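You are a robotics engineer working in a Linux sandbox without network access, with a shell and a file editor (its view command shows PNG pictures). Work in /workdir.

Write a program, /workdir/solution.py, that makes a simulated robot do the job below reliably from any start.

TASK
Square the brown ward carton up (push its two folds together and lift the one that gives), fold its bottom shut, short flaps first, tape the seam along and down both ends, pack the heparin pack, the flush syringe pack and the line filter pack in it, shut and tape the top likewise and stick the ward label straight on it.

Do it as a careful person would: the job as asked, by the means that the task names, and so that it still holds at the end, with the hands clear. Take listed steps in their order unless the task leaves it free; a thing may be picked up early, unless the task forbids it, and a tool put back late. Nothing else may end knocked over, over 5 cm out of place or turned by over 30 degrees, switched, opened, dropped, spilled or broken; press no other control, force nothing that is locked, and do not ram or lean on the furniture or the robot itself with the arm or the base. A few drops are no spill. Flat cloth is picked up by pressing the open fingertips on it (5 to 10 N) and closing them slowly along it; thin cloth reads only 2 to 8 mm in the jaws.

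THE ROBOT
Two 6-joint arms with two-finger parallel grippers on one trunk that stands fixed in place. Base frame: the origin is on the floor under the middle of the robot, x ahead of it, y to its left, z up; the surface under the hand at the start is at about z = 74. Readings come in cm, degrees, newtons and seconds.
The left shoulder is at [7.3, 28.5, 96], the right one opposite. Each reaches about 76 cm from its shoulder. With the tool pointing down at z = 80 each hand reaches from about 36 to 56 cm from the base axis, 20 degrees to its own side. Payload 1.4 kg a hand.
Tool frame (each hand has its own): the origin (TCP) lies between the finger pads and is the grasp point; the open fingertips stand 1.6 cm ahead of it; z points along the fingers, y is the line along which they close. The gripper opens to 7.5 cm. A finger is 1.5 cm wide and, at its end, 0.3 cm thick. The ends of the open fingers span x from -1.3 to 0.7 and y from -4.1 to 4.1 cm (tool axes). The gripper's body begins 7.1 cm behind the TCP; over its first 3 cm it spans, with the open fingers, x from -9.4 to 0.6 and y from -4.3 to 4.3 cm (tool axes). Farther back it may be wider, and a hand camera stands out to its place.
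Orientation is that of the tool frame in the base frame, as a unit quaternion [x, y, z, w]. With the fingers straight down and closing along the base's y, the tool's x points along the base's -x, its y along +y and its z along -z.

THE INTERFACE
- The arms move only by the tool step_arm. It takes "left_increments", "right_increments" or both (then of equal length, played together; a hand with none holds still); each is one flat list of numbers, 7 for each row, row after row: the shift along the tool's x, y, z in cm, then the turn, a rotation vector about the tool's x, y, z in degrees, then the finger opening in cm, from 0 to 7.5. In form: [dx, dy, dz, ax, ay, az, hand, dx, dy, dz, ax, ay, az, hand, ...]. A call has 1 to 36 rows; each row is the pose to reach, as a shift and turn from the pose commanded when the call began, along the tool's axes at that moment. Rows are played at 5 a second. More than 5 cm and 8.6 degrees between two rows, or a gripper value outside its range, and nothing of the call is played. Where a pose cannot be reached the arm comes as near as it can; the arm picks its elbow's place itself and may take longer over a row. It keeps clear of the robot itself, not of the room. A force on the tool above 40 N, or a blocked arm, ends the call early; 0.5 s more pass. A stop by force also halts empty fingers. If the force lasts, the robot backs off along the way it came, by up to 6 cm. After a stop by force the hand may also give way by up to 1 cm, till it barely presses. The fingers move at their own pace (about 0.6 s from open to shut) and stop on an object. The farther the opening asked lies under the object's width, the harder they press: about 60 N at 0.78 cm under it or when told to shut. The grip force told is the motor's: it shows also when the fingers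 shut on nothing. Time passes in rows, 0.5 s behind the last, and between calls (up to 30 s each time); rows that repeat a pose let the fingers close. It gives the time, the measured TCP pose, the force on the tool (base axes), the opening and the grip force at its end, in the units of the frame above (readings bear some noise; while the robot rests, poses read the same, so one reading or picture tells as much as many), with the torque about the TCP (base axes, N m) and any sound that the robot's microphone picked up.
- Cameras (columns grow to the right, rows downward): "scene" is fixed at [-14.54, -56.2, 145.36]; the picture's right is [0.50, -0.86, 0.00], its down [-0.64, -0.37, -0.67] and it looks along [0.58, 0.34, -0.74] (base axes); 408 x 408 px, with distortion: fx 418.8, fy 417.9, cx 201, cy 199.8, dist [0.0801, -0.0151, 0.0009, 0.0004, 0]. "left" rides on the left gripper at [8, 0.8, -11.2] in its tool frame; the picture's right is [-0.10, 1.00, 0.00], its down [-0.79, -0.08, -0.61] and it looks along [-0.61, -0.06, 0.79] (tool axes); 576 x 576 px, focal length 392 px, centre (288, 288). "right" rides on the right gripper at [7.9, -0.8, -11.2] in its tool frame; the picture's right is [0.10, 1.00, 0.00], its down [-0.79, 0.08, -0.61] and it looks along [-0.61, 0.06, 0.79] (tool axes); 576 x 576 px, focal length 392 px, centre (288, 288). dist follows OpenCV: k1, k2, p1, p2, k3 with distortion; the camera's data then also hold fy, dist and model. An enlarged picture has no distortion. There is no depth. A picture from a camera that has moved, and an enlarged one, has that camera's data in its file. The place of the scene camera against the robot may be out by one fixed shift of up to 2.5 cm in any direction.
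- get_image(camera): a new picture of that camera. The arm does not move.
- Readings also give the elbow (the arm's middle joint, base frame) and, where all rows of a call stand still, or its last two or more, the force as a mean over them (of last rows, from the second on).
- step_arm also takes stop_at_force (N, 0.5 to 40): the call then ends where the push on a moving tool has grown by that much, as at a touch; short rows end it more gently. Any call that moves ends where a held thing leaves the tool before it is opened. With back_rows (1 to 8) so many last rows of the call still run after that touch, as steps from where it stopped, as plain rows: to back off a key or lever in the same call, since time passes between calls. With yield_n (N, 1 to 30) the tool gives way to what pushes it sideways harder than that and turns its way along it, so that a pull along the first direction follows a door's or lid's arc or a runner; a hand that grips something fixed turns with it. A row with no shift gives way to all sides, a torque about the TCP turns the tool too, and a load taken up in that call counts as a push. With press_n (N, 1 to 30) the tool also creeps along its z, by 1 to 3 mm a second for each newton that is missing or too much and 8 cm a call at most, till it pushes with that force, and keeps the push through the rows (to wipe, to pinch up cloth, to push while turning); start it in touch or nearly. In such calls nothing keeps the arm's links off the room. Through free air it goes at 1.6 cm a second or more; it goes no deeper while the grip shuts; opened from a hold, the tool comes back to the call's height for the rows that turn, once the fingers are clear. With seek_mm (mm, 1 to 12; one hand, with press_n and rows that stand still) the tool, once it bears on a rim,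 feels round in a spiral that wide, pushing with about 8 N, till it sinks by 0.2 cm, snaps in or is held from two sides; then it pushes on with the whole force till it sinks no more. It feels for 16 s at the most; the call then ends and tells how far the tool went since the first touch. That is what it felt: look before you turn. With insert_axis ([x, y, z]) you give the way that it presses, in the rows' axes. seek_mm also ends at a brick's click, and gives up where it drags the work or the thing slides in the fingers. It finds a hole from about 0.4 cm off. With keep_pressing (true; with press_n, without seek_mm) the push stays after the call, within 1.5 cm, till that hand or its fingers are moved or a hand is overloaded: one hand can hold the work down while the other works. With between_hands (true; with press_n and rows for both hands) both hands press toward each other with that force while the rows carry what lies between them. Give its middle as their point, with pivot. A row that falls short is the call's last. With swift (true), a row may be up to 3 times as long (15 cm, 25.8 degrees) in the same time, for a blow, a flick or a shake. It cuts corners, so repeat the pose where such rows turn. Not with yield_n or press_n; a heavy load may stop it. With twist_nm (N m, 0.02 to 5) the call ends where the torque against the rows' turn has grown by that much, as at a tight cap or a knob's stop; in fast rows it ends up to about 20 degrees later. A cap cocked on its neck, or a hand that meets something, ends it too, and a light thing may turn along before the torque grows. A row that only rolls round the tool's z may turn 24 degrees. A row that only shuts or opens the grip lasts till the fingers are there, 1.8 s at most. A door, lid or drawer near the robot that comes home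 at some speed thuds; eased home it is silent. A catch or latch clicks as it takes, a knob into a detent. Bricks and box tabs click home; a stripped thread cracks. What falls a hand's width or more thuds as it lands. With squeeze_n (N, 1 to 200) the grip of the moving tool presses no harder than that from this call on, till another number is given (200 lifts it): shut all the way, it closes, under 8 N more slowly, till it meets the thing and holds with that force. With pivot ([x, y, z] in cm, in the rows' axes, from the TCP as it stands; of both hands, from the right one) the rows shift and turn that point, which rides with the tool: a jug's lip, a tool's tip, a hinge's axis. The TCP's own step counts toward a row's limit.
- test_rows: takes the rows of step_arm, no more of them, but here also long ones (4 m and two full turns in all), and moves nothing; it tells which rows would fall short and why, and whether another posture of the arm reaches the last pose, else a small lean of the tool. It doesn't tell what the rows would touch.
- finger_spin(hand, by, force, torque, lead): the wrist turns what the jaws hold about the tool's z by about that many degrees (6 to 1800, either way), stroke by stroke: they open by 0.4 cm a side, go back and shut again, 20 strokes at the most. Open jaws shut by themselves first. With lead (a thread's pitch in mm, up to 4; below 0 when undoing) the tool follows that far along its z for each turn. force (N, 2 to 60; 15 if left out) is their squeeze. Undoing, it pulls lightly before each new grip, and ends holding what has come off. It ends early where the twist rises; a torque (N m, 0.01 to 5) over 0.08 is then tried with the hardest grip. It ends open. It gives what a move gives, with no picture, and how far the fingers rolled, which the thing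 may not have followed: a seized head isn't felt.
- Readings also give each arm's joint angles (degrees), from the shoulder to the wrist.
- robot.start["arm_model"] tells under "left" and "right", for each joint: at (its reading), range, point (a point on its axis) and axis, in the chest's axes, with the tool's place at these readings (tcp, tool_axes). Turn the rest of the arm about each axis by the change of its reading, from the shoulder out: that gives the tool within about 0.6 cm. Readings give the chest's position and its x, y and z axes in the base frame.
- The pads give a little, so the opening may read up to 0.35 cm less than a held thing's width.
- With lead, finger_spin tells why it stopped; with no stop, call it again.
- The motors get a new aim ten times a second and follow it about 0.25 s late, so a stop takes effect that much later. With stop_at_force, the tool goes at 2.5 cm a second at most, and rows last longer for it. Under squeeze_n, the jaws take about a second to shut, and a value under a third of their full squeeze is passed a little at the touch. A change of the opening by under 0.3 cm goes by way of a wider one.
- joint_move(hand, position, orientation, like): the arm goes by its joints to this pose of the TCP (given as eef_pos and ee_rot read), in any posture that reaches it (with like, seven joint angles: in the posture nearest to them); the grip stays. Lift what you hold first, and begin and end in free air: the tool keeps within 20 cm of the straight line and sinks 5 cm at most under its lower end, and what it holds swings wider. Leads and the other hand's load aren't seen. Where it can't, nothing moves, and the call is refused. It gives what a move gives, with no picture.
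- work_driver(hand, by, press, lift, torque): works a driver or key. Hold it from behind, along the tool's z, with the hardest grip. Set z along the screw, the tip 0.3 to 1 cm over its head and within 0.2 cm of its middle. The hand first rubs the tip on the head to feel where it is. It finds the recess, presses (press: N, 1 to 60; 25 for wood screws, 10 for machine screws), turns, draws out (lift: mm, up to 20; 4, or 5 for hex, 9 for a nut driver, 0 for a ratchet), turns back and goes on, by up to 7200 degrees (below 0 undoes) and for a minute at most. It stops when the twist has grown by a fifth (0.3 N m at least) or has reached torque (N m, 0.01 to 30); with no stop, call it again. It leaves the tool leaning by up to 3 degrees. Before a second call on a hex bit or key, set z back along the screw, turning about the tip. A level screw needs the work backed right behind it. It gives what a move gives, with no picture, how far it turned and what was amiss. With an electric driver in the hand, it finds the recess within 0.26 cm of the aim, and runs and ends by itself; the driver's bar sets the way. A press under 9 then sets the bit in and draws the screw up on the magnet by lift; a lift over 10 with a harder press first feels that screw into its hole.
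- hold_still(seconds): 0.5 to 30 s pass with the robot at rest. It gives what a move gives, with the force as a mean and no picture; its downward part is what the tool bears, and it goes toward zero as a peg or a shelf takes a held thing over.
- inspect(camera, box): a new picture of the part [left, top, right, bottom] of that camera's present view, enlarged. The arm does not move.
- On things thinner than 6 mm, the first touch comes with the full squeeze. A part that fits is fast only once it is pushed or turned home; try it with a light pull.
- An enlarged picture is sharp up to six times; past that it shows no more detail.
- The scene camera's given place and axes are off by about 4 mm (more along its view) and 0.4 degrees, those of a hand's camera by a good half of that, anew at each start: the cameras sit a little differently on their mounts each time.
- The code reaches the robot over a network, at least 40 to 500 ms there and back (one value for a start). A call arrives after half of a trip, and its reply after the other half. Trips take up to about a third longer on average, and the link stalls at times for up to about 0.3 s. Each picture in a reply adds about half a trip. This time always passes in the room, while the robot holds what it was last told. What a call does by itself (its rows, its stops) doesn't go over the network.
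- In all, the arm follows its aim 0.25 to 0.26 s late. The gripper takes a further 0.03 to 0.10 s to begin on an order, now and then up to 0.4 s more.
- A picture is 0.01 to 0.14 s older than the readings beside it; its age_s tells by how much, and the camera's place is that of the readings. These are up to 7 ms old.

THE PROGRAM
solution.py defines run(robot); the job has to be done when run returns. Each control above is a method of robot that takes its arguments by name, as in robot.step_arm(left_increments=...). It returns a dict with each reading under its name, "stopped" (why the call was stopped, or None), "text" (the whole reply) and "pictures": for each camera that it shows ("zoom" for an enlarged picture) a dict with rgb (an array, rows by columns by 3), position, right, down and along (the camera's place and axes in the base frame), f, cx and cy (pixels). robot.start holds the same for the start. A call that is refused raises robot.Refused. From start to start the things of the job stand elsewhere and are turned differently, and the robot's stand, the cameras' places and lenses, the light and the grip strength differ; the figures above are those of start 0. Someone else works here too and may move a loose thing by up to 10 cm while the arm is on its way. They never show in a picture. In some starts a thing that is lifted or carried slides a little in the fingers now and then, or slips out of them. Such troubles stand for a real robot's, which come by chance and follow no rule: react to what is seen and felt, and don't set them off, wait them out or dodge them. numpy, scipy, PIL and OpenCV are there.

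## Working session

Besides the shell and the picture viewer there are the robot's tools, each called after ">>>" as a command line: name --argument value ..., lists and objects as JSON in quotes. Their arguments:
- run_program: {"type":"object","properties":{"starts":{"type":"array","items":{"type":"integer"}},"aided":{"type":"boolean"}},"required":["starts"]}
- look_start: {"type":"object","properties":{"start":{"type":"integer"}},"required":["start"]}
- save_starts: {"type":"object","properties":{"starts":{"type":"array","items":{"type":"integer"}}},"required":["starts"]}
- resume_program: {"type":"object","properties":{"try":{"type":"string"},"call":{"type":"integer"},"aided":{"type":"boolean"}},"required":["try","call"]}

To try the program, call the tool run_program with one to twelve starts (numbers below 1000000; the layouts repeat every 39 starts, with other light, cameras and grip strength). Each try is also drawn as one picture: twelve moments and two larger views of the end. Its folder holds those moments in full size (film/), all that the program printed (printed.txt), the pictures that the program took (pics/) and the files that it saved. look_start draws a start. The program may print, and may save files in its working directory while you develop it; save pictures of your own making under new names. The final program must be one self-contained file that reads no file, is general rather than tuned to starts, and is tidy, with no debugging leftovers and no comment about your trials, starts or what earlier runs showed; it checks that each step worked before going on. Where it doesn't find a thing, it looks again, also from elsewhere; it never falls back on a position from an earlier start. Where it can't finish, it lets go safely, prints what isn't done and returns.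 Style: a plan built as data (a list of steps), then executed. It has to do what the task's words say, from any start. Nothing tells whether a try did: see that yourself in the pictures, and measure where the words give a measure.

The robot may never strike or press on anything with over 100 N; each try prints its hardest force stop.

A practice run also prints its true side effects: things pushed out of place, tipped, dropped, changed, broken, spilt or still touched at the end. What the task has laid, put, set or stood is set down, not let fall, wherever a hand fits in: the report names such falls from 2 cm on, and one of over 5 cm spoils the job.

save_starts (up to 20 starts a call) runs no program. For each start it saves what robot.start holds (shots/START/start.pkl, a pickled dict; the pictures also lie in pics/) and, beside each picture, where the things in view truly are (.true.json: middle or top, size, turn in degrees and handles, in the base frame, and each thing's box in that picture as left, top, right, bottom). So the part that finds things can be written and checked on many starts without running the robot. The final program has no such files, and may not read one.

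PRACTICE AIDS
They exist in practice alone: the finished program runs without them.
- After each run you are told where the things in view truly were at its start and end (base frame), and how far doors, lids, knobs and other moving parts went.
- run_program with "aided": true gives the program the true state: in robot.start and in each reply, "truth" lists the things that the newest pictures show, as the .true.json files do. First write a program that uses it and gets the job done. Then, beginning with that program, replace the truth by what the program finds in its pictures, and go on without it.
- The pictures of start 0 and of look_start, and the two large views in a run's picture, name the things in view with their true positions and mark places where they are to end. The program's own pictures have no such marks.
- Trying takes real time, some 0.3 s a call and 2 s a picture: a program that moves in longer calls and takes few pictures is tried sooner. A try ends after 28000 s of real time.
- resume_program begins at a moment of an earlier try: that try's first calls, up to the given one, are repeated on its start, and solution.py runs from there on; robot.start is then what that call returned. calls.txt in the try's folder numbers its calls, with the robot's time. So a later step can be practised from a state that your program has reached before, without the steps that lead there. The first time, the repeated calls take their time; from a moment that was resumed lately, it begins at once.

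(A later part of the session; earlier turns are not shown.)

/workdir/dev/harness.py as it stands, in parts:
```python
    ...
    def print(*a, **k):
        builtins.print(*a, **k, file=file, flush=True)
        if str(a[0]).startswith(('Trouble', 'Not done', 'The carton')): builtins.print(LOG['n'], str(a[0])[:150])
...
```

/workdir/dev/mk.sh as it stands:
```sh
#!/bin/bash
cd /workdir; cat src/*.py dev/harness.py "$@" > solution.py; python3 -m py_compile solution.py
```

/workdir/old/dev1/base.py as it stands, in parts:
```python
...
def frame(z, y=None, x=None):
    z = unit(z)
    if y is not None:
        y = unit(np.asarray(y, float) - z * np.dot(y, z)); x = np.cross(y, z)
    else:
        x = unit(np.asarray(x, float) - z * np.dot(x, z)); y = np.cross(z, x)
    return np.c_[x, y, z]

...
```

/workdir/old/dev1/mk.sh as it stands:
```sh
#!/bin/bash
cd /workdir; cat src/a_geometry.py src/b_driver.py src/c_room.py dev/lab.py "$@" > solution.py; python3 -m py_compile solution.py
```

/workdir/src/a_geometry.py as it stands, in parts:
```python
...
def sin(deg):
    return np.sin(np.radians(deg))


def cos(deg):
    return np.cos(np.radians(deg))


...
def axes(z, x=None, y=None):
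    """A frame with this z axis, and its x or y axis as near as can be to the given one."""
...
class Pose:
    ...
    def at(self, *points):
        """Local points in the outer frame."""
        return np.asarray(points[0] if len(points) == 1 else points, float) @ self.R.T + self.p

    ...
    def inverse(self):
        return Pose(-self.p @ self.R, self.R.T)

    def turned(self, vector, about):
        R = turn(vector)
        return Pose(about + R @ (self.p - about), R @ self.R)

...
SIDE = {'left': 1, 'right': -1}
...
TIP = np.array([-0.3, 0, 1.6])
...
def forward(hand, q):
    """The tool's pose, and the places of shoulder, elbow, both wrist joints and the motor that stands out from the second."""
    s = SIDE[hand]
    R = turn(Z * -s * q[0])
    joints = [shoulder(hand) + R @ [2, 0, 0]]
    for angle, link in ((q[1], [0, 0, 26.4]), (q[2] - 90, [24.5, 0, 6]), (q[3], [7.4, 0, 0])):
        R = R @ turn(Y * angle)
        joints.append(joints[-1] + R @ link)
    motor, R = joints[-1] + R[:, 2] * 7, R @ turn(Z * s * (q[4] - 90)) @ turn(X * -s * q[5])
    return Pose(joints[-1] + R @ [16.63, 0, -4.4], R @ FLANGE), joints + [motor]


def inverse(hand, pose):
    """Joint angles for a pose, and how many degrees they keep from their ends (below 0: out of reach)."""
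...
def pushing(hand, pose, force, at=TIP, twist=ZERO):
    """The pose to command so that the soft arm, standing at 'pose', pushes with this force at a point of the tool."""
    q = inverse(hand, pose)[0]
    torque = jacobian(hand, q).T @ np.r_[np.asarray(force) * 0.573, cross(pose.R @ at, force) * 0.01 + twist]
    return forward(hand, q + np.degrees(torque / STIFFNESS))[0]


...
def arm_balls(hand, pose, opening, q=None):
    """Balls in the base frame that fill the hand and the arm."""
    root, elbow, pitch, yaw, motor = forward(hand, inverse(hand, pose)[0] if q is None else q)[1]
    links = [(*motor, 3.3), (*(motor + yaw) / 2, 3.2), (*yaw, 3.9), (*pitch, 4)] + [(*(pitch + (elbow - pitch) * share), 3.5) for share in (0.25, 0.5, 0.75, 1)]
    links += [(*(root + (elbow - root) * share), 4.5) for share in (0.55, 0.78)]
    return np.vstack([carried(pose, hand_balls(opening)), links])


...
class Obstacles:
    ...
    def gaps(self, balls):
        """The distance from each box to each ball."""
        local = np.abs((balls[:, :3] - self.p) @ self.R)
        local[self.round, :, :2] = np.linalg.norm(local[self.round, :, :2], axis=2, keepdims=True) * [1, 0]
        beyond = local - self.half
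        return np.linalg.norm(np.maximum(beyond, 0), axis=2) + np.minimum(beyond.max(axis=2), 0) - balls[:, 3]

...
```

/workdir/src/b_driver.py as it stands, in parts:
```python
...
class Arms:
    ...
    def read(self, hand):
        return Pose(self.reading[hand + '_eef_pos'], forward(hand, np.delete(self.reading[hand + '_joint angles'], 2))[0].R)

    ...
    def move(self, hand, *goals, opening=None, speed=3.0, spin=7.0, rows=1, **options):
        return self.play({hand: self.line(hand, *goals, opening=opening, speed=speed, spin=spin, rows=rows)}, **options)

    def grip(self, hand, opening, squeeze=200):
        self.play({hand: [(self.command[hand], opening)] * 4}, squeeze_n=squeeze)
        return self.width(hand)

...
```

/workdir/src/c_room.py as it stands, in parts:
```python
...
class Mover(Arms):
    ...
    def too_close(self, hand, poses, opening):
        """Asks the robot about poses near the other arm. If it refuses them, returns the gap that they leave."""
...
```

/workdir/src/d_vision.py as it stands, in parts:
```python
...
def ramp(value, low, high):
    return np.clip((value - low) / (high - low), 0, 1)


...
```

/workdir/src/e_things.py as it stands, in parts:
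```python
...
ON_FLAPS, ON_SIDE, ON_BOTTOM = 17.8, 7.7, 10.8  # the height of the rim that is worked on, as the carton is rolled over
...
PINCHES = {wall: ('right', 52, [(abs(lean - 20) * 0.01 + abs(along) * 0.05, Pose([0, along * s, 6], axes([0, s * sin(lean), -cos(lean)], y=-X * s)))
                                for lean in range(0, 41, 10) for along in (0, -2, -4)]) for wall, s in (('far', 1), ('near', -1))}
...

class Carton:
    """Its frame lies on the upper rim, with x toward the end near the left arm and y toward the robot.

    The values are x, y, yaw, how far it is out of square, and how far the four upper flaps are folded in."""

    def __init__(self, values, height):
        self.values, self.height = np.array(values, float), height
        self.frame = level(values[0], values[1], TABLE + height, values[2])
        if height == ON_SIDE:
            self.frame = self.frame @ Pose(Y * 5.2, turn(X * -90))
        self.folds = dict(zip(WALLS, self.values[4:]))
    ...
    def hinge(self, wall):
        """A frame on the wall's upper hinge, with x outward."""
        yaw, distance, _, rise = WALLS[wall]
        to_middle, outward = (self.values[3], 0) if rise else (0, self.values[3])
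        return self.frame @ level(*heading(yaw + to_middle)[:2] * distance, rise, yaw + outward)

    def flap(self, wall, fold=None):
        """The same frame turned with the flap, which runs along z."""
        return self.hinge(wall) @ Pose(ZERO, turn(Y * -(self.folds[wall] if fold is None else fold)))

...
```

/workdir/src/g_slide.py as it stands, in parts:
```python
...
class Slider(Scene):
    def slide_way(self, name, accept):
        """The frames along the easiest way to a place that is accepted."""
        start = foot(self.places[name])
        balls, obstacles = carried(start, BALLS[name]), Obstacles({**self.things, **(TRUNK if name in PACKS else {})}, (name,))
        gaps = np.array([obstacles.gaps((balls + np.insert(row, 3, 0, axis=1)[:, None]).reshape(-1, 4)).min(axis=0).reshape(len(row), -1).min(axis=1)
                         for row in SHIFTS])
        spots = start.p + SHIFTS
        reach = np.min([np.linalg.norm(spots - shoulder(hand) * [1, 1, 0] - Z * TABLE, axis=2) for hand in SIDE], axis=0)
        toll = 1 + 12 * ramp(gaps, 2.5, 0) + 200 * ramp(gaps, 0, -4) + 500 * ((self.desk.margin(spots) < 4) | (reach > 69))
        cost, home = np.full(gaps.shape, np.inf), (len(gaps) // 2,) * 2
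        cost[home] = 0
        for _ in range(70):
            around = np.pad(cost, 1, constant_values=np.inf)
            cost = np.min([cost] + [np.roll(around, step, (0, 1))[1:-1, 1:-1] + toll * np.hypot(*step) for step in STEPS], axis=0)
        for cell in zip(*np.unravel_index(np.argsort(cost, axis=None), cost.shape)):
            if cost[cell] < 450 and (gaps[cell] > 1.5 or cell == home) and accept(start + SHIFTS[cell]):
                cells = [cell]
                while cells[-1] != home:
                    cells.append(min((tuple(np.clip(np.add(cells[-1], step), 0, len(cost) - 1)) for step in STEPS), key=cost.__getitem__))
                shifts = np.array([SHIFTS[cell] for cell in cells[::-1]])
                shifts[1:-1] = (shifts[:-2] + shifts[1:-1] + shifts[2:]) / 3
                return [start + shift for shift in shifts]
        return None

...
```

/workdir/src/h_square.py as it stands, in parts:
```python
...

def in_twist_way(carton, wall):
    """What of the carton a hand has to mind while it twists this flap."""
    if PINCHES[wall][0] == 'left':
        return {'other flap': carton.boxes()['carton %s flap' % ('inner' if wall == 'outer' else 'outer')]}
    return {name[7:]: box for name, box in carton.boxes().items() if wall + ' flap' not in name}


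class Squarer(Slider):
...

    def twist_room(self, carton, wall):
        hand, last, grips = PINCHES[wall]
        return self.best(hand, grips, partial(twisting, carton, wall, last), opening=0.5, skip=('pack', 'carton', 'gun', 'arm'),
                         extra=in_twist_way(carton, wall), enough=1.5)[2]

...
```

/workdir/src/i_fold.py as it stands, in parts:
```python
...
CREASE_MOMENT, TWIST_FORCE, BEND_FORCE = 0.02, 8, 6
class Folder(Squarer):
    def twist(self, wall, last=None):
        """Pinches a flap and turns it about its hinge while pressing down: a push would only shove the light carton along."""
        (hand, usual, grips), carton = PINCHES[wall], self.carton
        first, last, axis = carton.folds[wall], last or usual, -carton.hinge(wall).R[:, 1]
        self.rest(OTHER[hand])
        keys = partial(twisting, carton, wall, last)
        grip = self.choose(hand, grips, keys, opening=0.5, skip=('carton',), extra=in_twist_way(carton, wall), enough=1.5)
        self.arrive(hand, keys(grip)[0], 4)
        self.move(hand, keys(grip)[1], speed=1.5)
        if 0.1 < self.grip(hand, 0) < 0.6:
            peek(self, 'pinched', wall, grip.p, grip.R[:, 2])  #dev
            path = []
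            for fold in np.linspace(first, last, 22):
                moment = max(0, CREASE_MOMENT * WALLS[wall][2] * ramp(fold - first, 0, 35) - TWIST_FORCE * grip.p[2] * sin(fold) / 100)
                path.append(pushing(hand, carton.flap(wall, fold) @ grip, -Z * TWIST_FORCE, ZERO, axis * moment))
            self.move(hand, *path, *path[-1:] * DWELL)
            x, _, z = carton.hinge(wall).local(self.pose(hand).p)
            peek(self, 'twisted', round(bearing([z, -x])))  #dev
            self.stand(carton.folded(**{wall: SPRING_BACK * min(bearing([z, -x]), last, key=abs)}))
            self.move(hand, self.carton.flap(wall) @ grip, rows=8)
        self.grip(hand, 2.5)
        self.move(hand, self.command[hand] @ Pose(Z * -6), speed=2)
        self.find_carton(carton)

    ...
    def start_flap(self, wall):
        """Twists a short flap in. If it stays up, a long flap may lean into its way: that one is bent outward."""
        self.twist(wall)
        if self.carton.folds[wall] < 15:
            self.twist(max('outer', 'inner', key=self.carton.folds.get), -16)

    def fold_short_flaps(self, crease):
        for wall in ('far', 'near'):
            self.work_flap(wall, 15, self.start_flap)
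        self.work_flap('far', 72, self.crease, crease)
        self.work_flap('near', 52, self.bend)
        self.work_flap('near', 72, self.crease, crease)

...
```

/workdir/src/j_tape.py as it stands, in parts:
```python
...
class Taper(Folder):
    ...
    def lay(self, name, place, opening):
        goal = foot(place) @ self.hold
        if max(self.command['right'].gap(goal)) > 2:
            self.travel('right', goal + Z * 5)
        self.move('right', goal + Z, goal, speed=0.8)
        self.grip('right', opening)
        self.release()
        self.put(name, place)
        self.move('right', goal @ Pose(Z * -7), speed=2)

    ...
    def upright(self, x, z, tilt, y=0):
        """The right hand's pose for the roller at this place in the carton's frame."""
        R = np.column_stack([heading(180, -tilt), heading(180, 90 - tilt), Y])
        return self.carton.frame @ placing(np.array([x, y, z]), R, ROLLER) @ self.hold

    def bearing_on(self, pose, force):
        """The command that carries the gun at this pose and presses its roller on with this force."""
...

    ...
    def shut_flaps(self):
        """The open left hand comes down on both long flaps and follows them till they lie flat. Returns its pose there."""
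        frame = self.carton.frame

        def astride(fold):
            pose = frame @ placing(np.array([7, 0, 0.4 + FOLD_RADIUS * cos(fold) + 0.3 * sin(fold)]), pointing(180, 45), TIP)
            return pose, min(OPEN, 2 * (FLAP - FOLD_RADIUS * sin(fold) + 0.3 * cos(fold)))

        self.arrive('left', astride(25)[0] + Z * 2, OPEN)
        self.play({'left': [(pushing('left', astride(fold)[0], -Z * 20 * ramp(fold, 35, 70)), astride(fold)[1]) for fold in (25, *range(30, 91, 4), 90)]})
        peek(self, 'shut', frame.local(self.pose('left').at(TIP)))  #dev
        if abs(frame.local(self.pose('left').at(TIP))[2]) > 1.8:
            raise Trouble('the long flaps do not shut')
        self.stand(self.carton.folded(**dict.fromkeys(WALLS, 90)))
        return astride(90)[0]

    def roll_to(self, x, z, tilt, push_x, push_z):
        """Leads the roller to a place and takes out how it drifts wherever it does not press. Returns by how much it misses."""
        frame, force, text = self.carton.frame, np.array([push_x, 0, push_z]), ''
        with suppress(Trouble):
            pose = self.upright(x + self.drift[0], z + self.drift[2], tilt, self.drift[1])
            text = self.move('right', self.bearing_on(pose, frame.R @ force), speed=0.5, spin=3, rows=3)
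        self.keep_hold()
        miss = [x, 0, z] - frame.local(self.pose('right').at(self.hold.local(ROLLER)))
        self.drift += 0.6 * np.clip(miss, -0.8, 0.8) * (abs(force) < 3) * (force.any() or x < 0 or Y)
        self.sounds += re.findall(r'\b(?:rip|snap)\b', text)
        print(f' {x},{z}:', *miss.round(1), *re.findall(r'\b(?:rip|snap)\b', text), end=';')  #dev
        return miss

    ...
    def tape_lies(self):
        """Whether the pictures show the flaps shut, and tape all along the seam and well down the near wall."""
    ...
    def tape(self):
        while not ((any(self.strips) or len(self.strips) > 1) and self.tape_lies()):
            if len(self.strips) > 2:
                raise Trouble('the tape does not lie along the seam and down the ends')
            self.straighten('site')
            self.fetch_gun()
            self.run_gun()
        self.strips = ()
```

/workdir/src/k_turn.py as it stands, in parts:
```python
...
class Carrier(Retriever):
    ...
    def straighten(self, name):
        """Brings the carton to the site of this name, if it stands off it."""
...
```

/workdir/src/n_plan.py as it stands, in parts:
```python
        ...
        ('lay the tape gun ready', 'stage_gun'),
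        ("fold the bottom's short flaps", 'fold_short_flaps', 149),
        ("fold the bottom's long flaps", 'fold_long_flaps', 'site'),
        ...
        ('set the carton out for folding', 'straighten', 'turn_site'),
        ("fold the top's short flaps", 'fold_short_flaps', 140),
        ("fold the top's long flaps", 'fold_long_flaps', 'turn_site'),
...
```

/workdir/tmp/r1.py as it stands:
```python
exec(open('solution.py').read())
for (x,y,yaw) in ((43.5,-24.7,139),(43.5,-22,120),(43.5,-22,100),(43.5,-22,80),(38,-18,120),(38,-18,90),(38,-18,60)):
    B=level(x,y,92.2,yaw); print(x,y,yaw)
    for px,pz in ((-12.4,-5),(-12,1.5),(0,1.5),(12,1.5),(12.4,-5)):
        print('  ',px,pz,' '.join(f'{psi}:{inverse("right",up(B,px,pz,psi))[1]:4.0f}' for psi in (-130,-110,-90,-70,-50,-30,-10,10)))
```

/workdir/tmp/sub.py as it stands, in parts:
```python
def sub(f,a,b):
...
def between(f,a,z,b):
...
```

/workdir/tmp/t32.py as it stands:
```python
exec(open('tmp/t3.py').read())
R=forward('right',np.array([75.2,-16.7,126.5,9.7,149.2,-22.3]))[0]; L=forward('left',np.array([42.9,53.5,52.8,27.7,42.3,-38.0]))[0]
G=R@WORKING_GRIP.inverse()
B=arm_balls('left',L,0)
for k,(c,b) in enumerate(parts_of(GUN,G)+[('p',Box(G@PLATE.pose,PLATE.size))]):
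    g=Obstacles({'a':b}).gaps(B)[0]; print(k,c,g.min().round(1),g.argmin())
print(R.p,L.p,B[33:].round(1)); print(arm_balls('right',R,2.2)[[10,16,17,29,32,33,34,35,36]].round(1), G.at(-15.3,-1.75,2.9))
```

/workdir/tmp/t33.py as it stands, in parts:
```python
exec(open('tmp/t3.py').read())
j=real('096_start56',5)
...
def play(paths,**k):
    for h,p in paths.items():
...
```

```bash
cd /workdir; for s in 38 50 55 57; do echo "=== $s"; grep -B6 "^TROUBLE" runs/096_start$s/log.txt | grep -v "rip\|^--" | sed -E 's/touch [0-9.]+ //g' | cut -c1-300 | head -16; done; sed -n '/TROUBLE 903/,$p' runs/096_start50/log.txt | sed -E 's/touch [0-9.]+ //g' | cut -c1-200; grep -h "edge\|#.* pinched [0-9]" runs/096_*/log.txt | cut -c1-40 | paste - - | sort -k3 -n
```

```text
=== 38
== 0 survey #16 90s cpu 14 fla[0.3 0.4 0.7] tap[ 0.9 -0.1  1.2] war[0.  0.9 0.9] hep[-0.3  0.8  0.5] flu[-0.2  0.3  0.8] lin[-0.2  0.7  0.6]
   sites [ 41. -24. 124.] [ 41. -24. 108.] 0.3 0.3 0.3
   bench [ 37.88 -38.03] 46 True
   slide line filter pack right [ 51.6  -18.73] [ 56.1  -17.23] 0 room 4.5
   0.16 0   0.48 1   0.86 0   1.17 0   1.31 0   1.61 1   1.89 0   2.28 1   2.55 0   2.87 1Trouble while trying to square the carton up: the right hand felt nothing where it should have touched
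TROUBLE 31 Trouble ['square_up:1595', 'make_room:1468', 'clear_packs:1487', 'shift_until:1328', 'slide:1313', 'touch:440']
 13.2,-4.8: 1.0 -0.3 -0.4; 13.5,-4.8: 1.0 0.1 -0.5; 15.3,-4.8: 1.2 0.1 -0.5; 18,-5.5: 1.1 -0.1 -0.4; 20.5,-6: 0.9 -0.2 -0.4;  ! 330 ['heard: snap']
 23,-6.5: 0.9 -0.2 -0.5 snap;  ! 338 ["right hand out of reach, approached as far as the arm can: row 1 (row 1: the arm can't take that pose from this posture; short by 0.0 cm and 3.0 degrees)"]
Trouble while trying to tape the bottom: right hand out of reach, approached as far as the arm can: row 1 (row 1: the arm can't take that pose from this posture; short by 0.0 cm and 3.0 degrees)
=== 50
#77 hanging [ 33.86 -15.71  86.6 ] [ 43.16 -35.65  86.6 ] l[32.5, -10.0, 93.3] b[44.0, -16.7, 92.2] [30.2, -23.4, 91.4] -65.0 87 btf=-1 lbf=-33 lw=91
#79 down l[34.5, -14.3, 87.1] b[46.4, -20.9, 87.4] [32.6, -27.7, 86.9] -63.0 88 btf=-1 ftf=1 lbf=-26 lw=90
   carton [ 40.1 -24.7 116.2  -1.  -24.8   0.5  -0.4   0.1] 218 0.9 ('miss', array([ 0.2, -0.6, -0.8]), 'lbf=-24 lw=89 rw=89')
== 1 square_up #85 259s cpu 23 
   slide tape gun right [ 12.26 -50.17] [ 12.26 -53.17] 0 room 1.9
   0.22 0   0.46 11   0.57 24Trouble while trying to lay the tape gun ready: stopped in row 5 (right hand): the force on the tool passed its limit at 40 N (the readings are from after the stop); the commanded pose is now the measured one
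TROUBLE 95 Trouble ['stage_gun:1873', 'shift_until:1328', 'slide:1315', 'move:412', 'play:377']
   packed 62 {'flush syringe pack': (array([-2.4,  3.2, -8.3]), 4, 0)}
== 9 pack #510 160s cpu 70 
#521 carried l[32.7, -13.3, 79.5] r[36.8, -35.3, 79.5] b[27.2, -25.9, 79.5] [42.3, -22.7, 79.5] -79.0 90 bbf=90 fbf=90 ftf=1 lbf=90 lw=88 rbf=90 rtf=2 rw=88
   carton [ 35.2 -24.7 102.5   0.2  -0.9  -3.8   3.8   0.8] 216 0.95 ('miss', array([ 0.4, -0.4,  1.9]), 'bbf=90 fbf=90 lbf=90 lw=88 rbf=90 rw=88')
   slide line filter pack right [ 64.42 -14.1 ] [ 61.42 -14.1 ] 0 room 3.0
   0.28 0   0.49 1   0.8 0   1.07 1   1.37 0   1.7 0   2.15 0   2.26 1   2.65 1   2.99 0Trouble while trying to pack the line filter pack: the right hand felt nothing where it should have touched
TROUBLE 542 Trouble ['pack:2420', 'fetch_pack:2356', 'shift_until:1328', 'slide:1313', 'touch:440']
   label seen [  2.16   2.27  90.57  40.92 -23.46 123.38] [0.09 0.07 0.9 ] 72 1.0 ('true', array([2.2, 2.6, 0.2]), 91, 0, [84.9, 85.0], True)
== 15 stick_label #875 184s cpu 108 
=== 55
   slide line filter pack right [ 65.38 -21.45] [ 63.88 -21.45] 0 room 1.8
   -0.02 1   0.25 1   0.3 4   slide line filter pack right [ 64.14 -21.47] [ 64.14 -22.97] 0 room 1.8
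   0.19 2   0.26 3   0.29 5   slide line filter pack right [ 64.37 -22.81] [ 64.37 -24.31] 0 room 3.1
   0.15 2   0.52 2   0.62 4   0.7 8   slide line filter pack right [ 64.45 -24.05] [ 64.45 -25.55] 0 room 3.1
   0.32 0   0.54 1   0.63 4   0.7 9   slide line filter pack right [ 64.8  -25.18] [ 63.3  -25.18] 0 room 2.9
   0.07 -1   0.51 1   0.62 2   0.67 4Trouble while trying to pack the line filter pack: the line filter pack does not slide where it should
TROUBLE 507 Trouble ['pack:2420', 'fetch_pack:2356', 'shift_until:1329']
=== 57
   carton [ 36.2 -24.6 101.4   3.   -0.3  -0.    1.4   0.1] 90 0.88 ('miss', array([0.1, 0.1, 0.8]), 'bbf=90 fbf=90 lbf=90 lw=88 rbf=90 rw=88')
  7 [0.17 0.1  0.07]  10 [-0.03  0.17  0.05]  17 [-0.02 -0.07  0.22] lowered 17 0.22 True
   packed 34 {'heparin pack': (array([ 6. , -4.8, -8. ]), -3, 0)}
== 8 pack #399 185s cpu 54 
   slide flush syringe pack left [50.06 -2.8 ] [50.06  0.2 ] 0 room 3.2
   0.01 0   0.36 0   0.59 1   0.93 0   1.25 1   1.56 0   1.78 1   2.14 0   2.46 1   2.74 1Trouble while trying to pack the flush syringe pack: the left hand felt nothing where it should have touched
TROUBLE 415 Trouble ['pack:2420', 'fetch_pack:2356', 'shift_until:1328', 'slide:1313', 'touch:440']
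TROUBLE 903 Trouble ['return_gun:1908', 'slide:1315', 'move:412', 'play:377']
   carton [ 41.1 -23.7 123.2  -0.2  84.   82.4  90.1  87.3] 274 0.98 ('miss', array([ 0.4, -0.9, -0.5]), 'btf=90 ftf=90 ltf=90 lw=89 rtf=90 rw=89')
   take tape gun -0.03
   slide tape gun right [ 10.71 -53.01] [ 12.26 -50.17] -2 room 1.8
   0.24 2   0.52 3   0.76 6   0.97 13   0.98 13== 16 return_gun #940 115s cpu 119 
== 17 rest #941 3s cpu 119 
The carton is packed, taped and labelled.
#56 pinched 0.0 l[43.5, -25.3, 74.8] b[3	#80 edge 0.98 [ 7.11 12.36  0.8 ] [41.0,
#689 label pinched 0.0 (array([-1.3, -0.	#106 edge 1.4 [ 7.23 12.78  1.08] [44.0,
#729 label pinched 0.01 (array([-0.2, -0	#85 edge 1.39 [ 6.99 12.61  1.16] [37.8,
#73 pinched 0.0 l[44.9, -14.3, 74.8] b[3	#98 edge 1.22 [ 6.76 12.03  1.56] [43.4,
#765 label pinched 0.0 (array([ 0.5, -2.	#51 edge 1.04 [ 6.98 12.53  0.97] [42.9,
#772 label pinched 0.48 (array([ 1.7, -0	#777 label pinched 0.0 (array([ 2. , -0.
#840 label pinched 0.02 (array([ 0.6, -1	#47 edge 1.26 [ 7.07 12.24  1.25] [41.0,
#902 label pinched 0.03 (array([-1.4, -0	
#107 pinched 0.01 l[44.9, -14.3, 74.8] b	#133 edge 1.08 [ 6.95 12.05  1.29] [43.4
#141 pinched 0.01 l[44.9, -14.3, 74.8] b	#166 edge 1.03 [ 6.99 12.09  1.04] [43.4
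#175 pinched 0.27 l[45.0, -14.4, 74.8] b	#799 label pinched 0.0 (array([ 0.4, -1.
#115 pinched 0.3 l[46.7, -28.1, 75.0] r[	#64 edge 1.34 [ 7.08 12.22  1.39] [43.5,
#89 pinched 0.3 l[43.8, -25.5, 74.9] b[3	#757 label pinched 0.02 (array([-0.9,  1
#94 pinched 0.31 l[41.1, -34.0, 74.8] r[	#714 label pinched 0.06 (array([-3.1,  1
#60 pinched 0.32 l[45.5, -17.1, 74.8] b[	#831 label pinched 0.03 (array([-2.2, -0
#122 edge 0.97 [ 6.99 12.36  1.01] [43.7	#131 pinched 0.29 l[45.8, -8.0, 74.8] r[
#101 edge 1.0 [ 7.08 12.69  0.77] [42.8,	#110 pinched 0.31 l[45.5, -31.2, 74.8] r
#90 edge 1.11 [ 7.08 12.13  1.3 ] [43.7,	#99 pinched 0.0 l[45.6, -7.9, 74.8] r[33
#60 edge 1.23 [ 7.14 12.17  1.23] [43.7,	#69 pinched 0.01 l[45.6, -7.9, 74.8] r[3
#66 edge 1.39 [ 7.07 12.76  1.19] [41.5,	#75 pinched 0.3 l[41.1, -0.5, 74.8] b[44
#77 edge 1.41 [ 7.07 12.68  1.14] [43.8,	#86 pinched 0.3 l[46.4, -21.7, 74.8] b[3
#49 edge 1.51 [ 7.07 12.71  1.22] [43.2,	#58 pinched 0.32 l[45.8, -21.9, 74.8] b[
#39 edge 1.55 [ 6.88 12.46  1.36] [45.7,	#48 pinched 0.35 l[48.6, -24.4, 74.8] r[
#79 edge 1.81 [ 7.1  12.78  1.6 ] [38.9,	#88 pinched 0.3 l[42.3, -33.6, 75.0] b[2
```

```bash
cd /workdir; sed -n 135,276p src/h_square.py
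```

```text
            moving = max(here.gap(bench)) > 0.1
            zones = [self.claim()] + [arm_balls('left', pose, OPEN) for pose in self.hook_keys(bench)]
            zones += [carried(frame, BALLS['flat carton']) for frame in frames[5::2] if moving]
            print('   bench', bench.p[:2], round(bench.yaw), moving)  #dev
            if self.clear_packs(np.vstack(zones)):
                continue
            if not moving:
                return
            self.slide('flat carton', frames, 8)
        raise Trouble('the flat carton does not slide to where it can be squared')

    def clear_packs(self, zone, names=PACKS):
        """Slides the packs out of the zone, and to where they can be fetched once the carton stands. True, if any had to move."""
        carton = Carton([*self.turn_site, 0, 0, 0, 0, 0], ON_BOTTOM).boxes()

        def fit(name):
            def accept(frame, slack):
                return (Obstacles({name: parts_of(name, frame)[0][1]}).nearest(zone)[0] > 0.8 + 1.7 * slack
                        and self.slide_choice(name, [frame], extra=carton)[2] > 0.6 + 0.8 * slack)
            return accept

        amiss = [name for name in names if not fit(name)(foot(self.places[name]), 0)]
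        for name in sorted(amiss, key=lambda name: -self.desk.frame.local(self.middle(name))[1]):
            self.shift_until(name, fit(name))
        return bool(amiss)

    def pin(self):
        """Finds the flat carton anew and pins it down with the right hand. Returns its frame and the right hand's pose."""
        for _ in range(3):
            self.rest('right')
            self.arrive('left', hooking(foot(self.places['flat carton']), 16.5, 8.5), OPEN)
            if self.locate('flat carton', 'left', self.look('left')) < 1.5:
                break
            self.make_room()
        flat = foot(self.places['flat carton'])
        self.travel('left', hooking(flat, 16, 7), OPEN)
        ways = postures('right', flat.p, range(-45, 46, 15), (50, 60, 70, 80), pitch=80) + postures('right', flat.p, (0,), (90,), range(-90, 91, 30))
        choices = [(cost + abs(x - 7) * 0.1 + abs(y + 2) * 0.1, placing(flat.at(x, y, 0.9), R, TIP)) for x in (7, 3, -1) for y in (-2, -5) for cost, R in ways]
        hands = np.vstack([arm_balls('left', pose, OPEN) for pose in self.hook_keys(flat)])
        pin = self.choose('right', choices, lambda pose: [pose + Z * 0.5, pose + Z * 4], opening=OPEN, skip=('flat carton', 'table'), other=hands, enough=1.6)
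        self.arrive('right', pin + Z * 4, OPEN)
        self.move('right', pin + Z, pushing('right', pin, -Z * 16), speed=1)
        print('   pin', flat.local(pin.at(TIP)))  #dev
        return flat, pin

    def nudge_flap(self, flat, height):
        """Presses the fingertip against the flap's edge and carries it up, so that it stays a little raised. False, if it met no edge."""
        def on_edge(bend, force):
            pose = hooking(flat, 5.3 + 7.1 * cos(bend), height + 7.1 * sin(bend))
            return pushing('left', pose, flat.R @ turn(X * bend) @ [0, -force, min(3, bend / 6)], LOWER_TIP)

        for y in (13.9, 13.2):
            self.move('left', hooking(flat, y, height), speed=0.6)
            self.settle('left', within=0.05)
        self.move('left', hooking(flat, 12.3, height), on_edge(0, 3), speed=0.4)
        tip = flat.local(self.pose('left').at(LOWER_TIP))
        truth('edge', round(height, 2), tip)  #dev
        met = tip[1] > 12
        if met:
            self.move('left', *[on_edge(bend, 5 - bend / 16) for bend in range(4, 41, 6)], speed=0.5)
            peek(self, 'nudged', flat.local(self.pose('left').at(LOWER_TIP)))  #dev
        self.move('left', hooking(flat, 15, self.command['left'].at(LOWER_TIP)[2] - TABLE + 0.5), speed=1)
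        return met

    def pinch_flap(self, flat, floor):
        """Hooks the raised flap up and shuts the fingers on it. Returns their opening."""
        self.move('left', hooking(flat, 14.2, floor + 1.3), speed=1.5)
        self.settle('left', tries=1)
        self.move('left', *[hooking(flat, 5.3 + r * cos(a), floor + 1.3 + r * sin(a)) for a, r in ((0, 6.4), (15, 5.6), (30, 4.8), (42, 3.9))], speed=0.5)
        start = self.command['left']
        self.play({'left': [(start @ Pose(Y * -3.6 * k / 8), OPEN * (1 - k / 8)) for k in range(1, 9)]}, squeeze_n=20)
        width = self.grip('left', 0)
        peek(self, 'pinched', round(width, 2))  #dev
        return width

    def take_flap(self):
        """The right hand pins the carton while the left one feels for the upper flap's edge, from above, and pinches that flap."""
        heights = list(np.arange(1.0, 0.2, -0.12))
        while heights:
            flat, pin = self.pin()
            self.move('left', hooking(flat, 14.2, 1.4), speed=2)
            self.settle('left', tries=1)
            floor = 1.1 - self.touch('left', hooking(flat, 14.2, 1.1), -Z, LOWER_TIP)
            self.move('left', hooking(flat, 14.2, floor + 1.5))
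            print('   floor', round(floor, 2))  #dev
            while heights and not self.flap_raised:
                self.flap_raised = self.nudge_flap(flat, floor + heights.pop(0))
            self.flap_raised = held = 0.1 < self.pinch_flap(flat, floor) < 0.52
            if not held:
                self.move('left', self.command['left'], self.command['left'] @ Pose(Z * -7), opening=3, speed=1.5, rows=3)
            self.move('right', pin + Z * 3, pin + Z * 7)
            if held:
                return
        raise Trouble('the flap of the flat carton could not be pinched')

    def swing_flap(self, *goals, **options):
        self.move('left', *goals, **options)
        if self.width('left') < 0.1:
            raise Slip('the carton has slipped from the fingers')

    def open_out(self, flat):
        """Lifts the carton by that flap and turns its wall up, while the right hand holds the opposite fold back."""
        self.swing_flap(*lifting(flat, self.command['left']), speed=1.5, spin=3)
        self.swing_flap(rolled(0), speed=2, spin=4)
        peek(self, 'aloft', ALOFT.at(7.5, 0, 0), ALOFT.at(-11, 0, 0))  #dev
        stop = placing(ALOFT.at(-18, 3, 0), pointing(30, 50), TIP)
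        self.travel('right', stop + Z * 6, 0)
        self.move('right', stop, speed=1.5)
        for angles in ((20, 45, 70, 90), (147,) * DWELL, (75,)):
            self.swing_flap(*map(rolled, angles), spin=5)
            peek(self, 'rolled', angles[-1])  #dev
        self.move('right', stop + Z * 4, post('right', -30, 28, 110, 52))
        self.rest('right')

    def set_down(self):
        site = foot(self.site) @ level(0, 3, 0, -9)
        over = standing(site) + (Z * 6 + site.R[:, 0] * 4)
        self.swing_flap(rolled(75).toward(over, 0.5) + Z * 4, over, speed=2, spin=5)
        peek(self, 'hanging', site.at(11, 0, 12.6), site.at(-11, 0, 12.6))  #dev
        self.move('left', standing(site) + Z * 1.5, standing(site) - Z * 0.3, speed=1)
        peek(self, 'down')  #dev
        self.play({'left': [(self.command['left'], opening) for opening in (1, 1, 1.6, 1.6, 2.5, 2.5, 4, 4)]})
        self.stand(Carton([*self.site, -6, -22, 0, 0, 0], ON_FLAPS))
        self.move('left', self.command['left'] @ Pose(Z * -6))
        self.find_carton()

    def square_up(self):
        if self.carton:
            return
        if self.flap_raised:
            self.locate('flat carton', 'right')
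        self.make_room()
        self.take_flap()
        self.rest('right')
        place = self.places['flat carton']
        self.put('flat carton', None)
        try:
            self.open_out(foot(place))
            self.set_down()
        finally:
            if not self.carton:
                self.put('flat carton', place)
```

```bash
cd /workdir; cat > tmp/e1.py <<'E'
from sub import *
sub('a_geometry','''    """The tool's pose, and the places of shoulder, elbow, both wrist joints and the motor that stands out from the second."""''',
 '''    """The tool's pose, and the places of shoulder, elbow, the forearm's crook, both wrist joints and the motor beside the second."""''')
sub('a_geometry','''(q[2] - 90, [24.5, 0, 6]), (q[3]''','''(q[2] - 90, [5.5, 0, 6.7]), (0, [19, 0, -0.7]), (q[3]''')
between('a_geometry','''    root, elbow, pitch, yaw, motor = forward''','''    links += [(*(root''','''    root, elbow, crook, pitch, yaw, motor = forward(hand, inverse(hand, pose)[0] if q is None else q)[1]
    links = [(*motor, 3.3), (*(motor + yaw) / 2, 3.2), (*yaw, 3.9), (*pitch, 4), (*crook, 4.8), (*elbow, 4.3), (*(pitch + elbow) / 2, 3.5)]
    links += [(*(pitch + (crook - pitch) * share), 3.9) for share in (0.25, 0.5, 0.75)]
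''')
sub('g_slide','(gaps[cell] > 1.5 or cell == home)','(gaps[cell] > 1.5 - 0.5 * self.setbacks or cell == home)')
sub('e_things','''

class Carton:''','''# The grips from above, by which either hand bends a long flap outward.
SPLAYS = [(abs(lean) * 0.01 + abs(along) * 0.05, Pose([0, along, 6], axes([0, sin(lean), -cos(lean)], y=X * s)))
          for lean in range(-45, 46, 15) for along in (0, -3, 3) for s in (1, -1)]


class Carton:''')
sub('i_fold','''    def twist(self, wall, last=None):''','''    def twist(self, wall, pinch=None):''')
sub('i_fold','''        (hand, usual, grips), carton = PINCHES[wall], self.carton
        first, last, axis = carton.folds[wall], last or usual, -carton.hinge(wall).R[:, 1]
''','''        (hand, last, grips), carton = pinch or PINCHES[wall], self.carton
        first, axis = carton.folds[wall], -carton.hinge(wall).R[:, 1] * np.sign(last)
''')
sub('i_fold','extra=in_twist_way(carton, wall), enough','extra=in_twist_way(carton, wall, last), enough')
sub('i_fold','ramp(fold - first, 0, 35) - TWIST_FORCE * grip.p[2] * sin(fold) / 100)','ramp(abs(fold - first), 0, 35) - TWIST_FORCE * grip.p[2] * sin(fold * np.sign(last)) / 100)')
sub('i_fold','''        self.twist(wall)
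        if self.carton.folds[wall] < 15:
            self.twist(max('outer', 'inner', key=self.carton.folds.get), -16)
''','''        self.twist(wall)
        if self.carton.folds[wall] < 15:
            long = max('outer', 'inner', key=self.carton.folds.get)
            self.twist(long, max([(hand, -24, SPLAYS) for hand in SIDE], key=partial(self.twist_room, self.carton, long)))
''')
sub('i_fold','''    def fold_short_flaps(self, crease):
''','''    def fold_short_flaps(self, site, crease):
        if self.setbacks > 1:
            self.straighten(site)
''')
sub('n_plan',"'fold_short_flaps', 149","'fold_short_flaps', 'site', 149")
sub('n_plan',"'fold_short_flaps', 140","'fold_short_flaps', 'turn_site', 140")
sub('h_square','''def in_twist_way(carton, wall):
    """What of the carton a hand has to mind while it twists this flap."""
    if PINCHES[wall][0] == 'left':''','''def in_twist_way(carton, wall, last):
    """What of the carton a hand has to mind while it twists this flap to the last angle."""
    if wall in ('inner', 'outer') and last > 0:''')
sub('h_square','''    def twist_room(self, carton, wall):
        hand, last, grips = PINCHES[wall]''','''    def twist_room(self, carton, wall, pinch=None):
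        hand, last, grips = pinch or PINCHES[wall]''')
sub('h_square','extra=in_twist_way(carton, wall), enough','extra=in_twist_way(carton, wall, last), enough')
sub('j_tape','''        self.move('right', goal + Z, goal, speed=0.8)
        self.grip('right', opening)
''','''        self.move('right', goal + Z * 1.2, speed=0.8)
        with suppress(Trouble):
            self.move('right', goal, speed=0.3, stop_at_force=20)
        self.grip('right', opening)
''')
sub('j_tape','''        frame = self.carton.frame

        def astride''','''        frame, first = self.carton.frame, 45 if min(self.carton.folds['inner'], self.carton.folds['outer']) < 70 else 90

        def astride''')
sub('j_tape','''        self.play({'left': [(pushing('left', astride(fold)[0], -Z * 20 * ramp(fold, 35, 70)), astride(fold)[1]) for fold in (25, *range(30, 91, 4), 90)]})
''','''        steps = [(astride(fold), ramp(fold, first - 10, first + 25)) for fold in (25, *range(30, 91, 4))] + [(astride(90), 1.5 - first / 90)]
        self.play({'left': [(pushing('left', pose, -Z * 20 * share), opening) for (pose, opening), share in steps]})
''')
sub('j_tape','''        while not ((any(self.strips) or len(self.strips) > 1) and self.tape_lies()):''','''        while not (self.strips and self.tape_lies() and (any(self.strips) or len(self.strips) > 1)):''')
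sub('j_tape','''        with suppress(Trouble):
            pose = self.upright(x + self.drift[0], z + self.drift[2], tilt, self.drift[1])
            text = self.move('right', self.bearing_on(pose, frame.R @ force), speed=0.5, spin=3, rows=3)
''','''        pose = self.bearing_on(self.upright(x + self.drift[0], z + self.drift[2], tilt, self.drift[1]), frame.R @ force)
        with suppress(Trouble):
            if x > 12 and z > -4:
                self.give_way(pose)
            text = self.move('right', pose, speed=0.5, spin=3, rows=3)
''')
sub('j_tape','''    def roll_to(''','''    def give_way(self, pose):
        """Leans the left hand off the seam, about its fingertips, as far as the right one needs for this pose."""
        for _ in range(3):
            if not self.too_close('right', [pose], None):
                return
            left = self.command['left']
            self.move('left', left.turned(self.carton.frame.R[:, 0] * 4, left.at(TIP)), spin=2)

    def roll_to(''')
E
cat tmp/sub.py; PYTHONPATH=tmp python3 tmp/e1.py; grep -n "forward(.*)\[1\]" src/*.py dev/*.py; dev/mk.sh dev/r1.py; python3 tmp/t32.py | head -6; python3 tmp/t33.py | sed -n 9,13p
```

```text
def sub(f,a,b):
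    f='/workdir/'+f; s=open(f).read(); assert a in s,(f,a); open(f,'w').write(s.replace(a,b,1))
def between(f,a,z,b):
    f='/workdir/'+f; s=open(f).read(); i=s.index(a); j=s.index(z,i) if z else len(s); open(f,'w').write(s[:i]+b+s[j:])
src/a_geometry.py:187:    root, elbow, pitch, yaw, motor = forward(hand, inverse(hand, pose)[0] if q is None else q)[1]
0 red 4.0 38
1 dark 5.3 26
2 tape 3.0 23
3 tape 2.0 20
4 red 7.2 20
5 p 3.3 26
8 [ 27.6  10.5 105.8] [ 42. -23. 112.  49.  90.   0.] 5.9 left base 41 [  3.3  32.4 109.4   4.5]
9 [ 26.7   8.6 107.6] [ 46. -25. 113.  45.  90.   0.] 5.6 left base 41 [  3.1  33.  109.1   4.5]
10 [ 25.5   6.8 109.6] [ 50. -28. 113.  41.  90.   0.] 4.5 left wall 40 [ -0.7  38.  119.3   3.5]
11 [ 24.    5.2 111.7] [ 54. -31. 114.  37.  90.   0.] 3.1 left wall 40 [ -0.8  39.4 118.7   3.5]
[np.float64(29.6), np.float64(28.1), np.float64(26.0), np.float64(24.0), np.float64(22.2), np.float64(20.7), np.float64(19.8), np.float64(18.6), np.float64(17.6), np.float64(17.4), np.float64(18.0)]Traceback (most recent call last):
  File "/workdir/tmp/e1.py", line 2, in <module>
    sub('a_geometry','''    """The tool's pose, and the places of shoulder, elbow, both wrist joints and the motor that stands out from the second."""''',
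    ~~~^^^^^^^^^^^^^^^^^^^^^^^^^^^^^^^^^^^^^^^^^^^^^^^^^^^^^^^^^^^^^^^^^^^^^^^^^^^^^^^^^^^^^^^^^^^^^^^^^^^^^^^^^^^^^^^^^^^^^^^^^^^^^^^^^^^^^^^^^^^^^^^^^^^
     '''    """The tool's pose, and the places of shoulder, elbow, the forearm's crook, both wrist joints and the motor beside the second."""''')
     ^^^^^^^^^^^^^^^^^^^^^^^^^^^^^^^^^^^^^^^^^^^^^^^^^^^^^^^^^^^^^^^^^^^^^^^^^^^^^^^^^^^^^^^^^^^^^^^^^^^^^^^^^^^^^^^^^^^^^^^^^^^^^^^^^^^^^^^^^^^^
  File "/workdir/tmp/sub.py", line 2, in sub
    f='/workdir/'+f; s=open(f).read(); assert a in s,(f,a); open(f,'w').write(s.replace(a,b,1))
                       ~~~~^^^
FileNotFoundError: [Errno 2] No such file or directory: '/workdir/a_geometry'
```

```bash
cd /workdir; cat > tmp/sub.py <<'E'
def P(f): return '/workdir/'+(f if '/' in f else 'src/'+f+'.py')
def sub(f,a,b):
    f=P(f); s=open(f).read(); assert a in s,(f,a); open(f,'w').write(s.replace(a,b,1))
def between(f,a,z,b):
    f=P(f); s=open(f).read(); i=s.index(a); j=s.index(z,i) if z else len(s); open(f,'w').write(s[:i]+b+s[j:])
E
python3 - <<'E'
s=open('/workdir/tmp/e1.py').read()
s=s.replace("""'''    def fold_short_flaps(self, site, crease):
        if self.setbacks > 1:
            self.straighten(site)
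""","""'''    def fold_short_flaps(self, crease):
        if self.setbacks and self.carton.height == ON_BOTTOM:
            self.straighten('turn_site')
""")
s='\n'.join(l for l in s.split('\n') if not l.startswith("sub('n_plan'"))
open('/workdir/tmp/e1.py','w').write(s)
E
PYTHONPATH=tmp python3 tmp/e1.py; dev/mk.sh dev/r1.py; python3 tmp/t32.py | head -6; python3 tmp/t33.py | sed -n 9,13p; cat >> tmp/t32.py <<'E'
print(between(arm_balls('right',R,2.2),B))
E
python3 tmp/t32.py | tail -1; cat dev/dry.py | tail -32
```

```text
0 red 2.7 37
1 dark 5.3 26
2 tape 3.0 23
3 tape 2.0 20
4 red 7.2 20
5 p 3.3 26
8 [ 28.4   7.4 111.1] [ 45. -10.  89.  62.  90.   0.] 6.8 left base 43 [  5.6  30.4 110.3   4.5]
9 [ 27.2   5.1 113.5] [ 50. -11.  87.  60.  90.   0.] 6.7 left base 43 [  5.4  30.7 110.2   4.5]
10 [ 25.6   3.1 116.1] [ 54. -13.  85.  58.  90.  -0.] 6.7 left base 43 [  5.3  31.  110.2   4.5]
[np.float64(29.1), np.float64(27.1), np.float64(24.3), np.float64(21.6), np.float64(19.0), np.float64(17.0), np.float64(15.3), np.float64(13.4), np.float64(12.6), np.float64(12.8)]
50.448305172428654 -46.484896309716504 89.76654833212663
4.72793635657814
                P=P0[h]@Pose(r[i,:3],turn(r[i,3:6])); d,a=P.gap(s.P[h]); s.P[h]=P; s.g[h]=r[i,6]
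                c={'reach':inverse(h,P)[1]/5-.3,'row':min(5-d,8.6-a)}
                B=s.job.balls(h,P,r[i,6]); tip=np.linalg.norm(B[:,:3]-P.p,axis=1)<2+r[i,6]/2
                g,n=W.nearest(B[~tip]); c[n]=g
                c['arm']=between(B,arm_balls(OTHER[h],s.P[OTHER[h]],s.g[OTHER[h]]))-2
                for n,v in c.items():
                    if v<min(0,worst.get((h,n),0)): worst[h,n]=v
        if worst:
            st=[f for f in traceback.extract_stack() if f.name not in('call','play','move','step_arm','travel','arrive')][-1]
            s.msgs.append(f'{st.name}:{st.lineno} '+', '.join(f'{h[0]} {n} {v:.1f}' for (h,n),v in worst.items()))
        return s.reply()
    def other(s,**k): s.n+=1; return s.reply()
    get_image=inspect=hold_still=other
def peek(*a,**k): pass
truth=carton_miss=gun_miss=label_miss=label_on=peek
def snapshot(job,k): pickle.dump(({a:b for a,b in job.__dict__.items() if a!='robot'},job.robot.P,job.robot.g),open(f'tmp/dry/{n}_{k}.pkl','wb'))
FROM,TO=int(os.environ.get('FROM',0)),int(os.environ.get('TO',99))
exec(open('dev/fake.py').read())
verbose='-v' in sys.argv
for n in [int(a) for a in sys.argv[1:] if a!='-v'] or [n for n in LAY if FULL(LAY[n])]:
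    f=Fake(n); f.job=Dry(f); f.job.truth=LAY[n]; out=io.StringIO(); t=time.time(); LOG['n']=0
    if FROM:
        if not os.path.exists(f'tmp/dry/{n}_{FROM}.pkl'): print(n,'no state'); continue
        d,f.P,f.g=pickle.load(open(f'tmp/dry/{n}_{FROM}.pkl','rb')); f.job.__dict__.update(d)
    with contextlib.redirect_stdout(sys.stdout if verbose else out):
        for k,(w,name,*a) in list(enumerate(PLAN))[FROM:TO]:
            LOG['step']=name
            try: getattr(f.job,name)(*a)
            except Trouble as e: print('TROUBLE',k,name,e,[f'{q.name}:{q.lineno}' for q in traceback.extract_tb(e.__traceback__)][2:]); break
            snapshot(f.job,k+1)
    L=out.getvalue().splitlines(); keep=[l.strip()[:220] for l in L if 'TROUBLE' in l or (os.environ.get('SHOW') and any(w in l for w in os.environ['SHOW'].split(',')))]
    print(n,getattr(f.job,'site',''),f.n,getattr(f,'tests',0),f'{time.time()-t:.0f}s',sum('slide' in l for l in L),'|'.join(keep),'|'.join(dict.fromkeys(f.msgs))[:400],flush=True)
```

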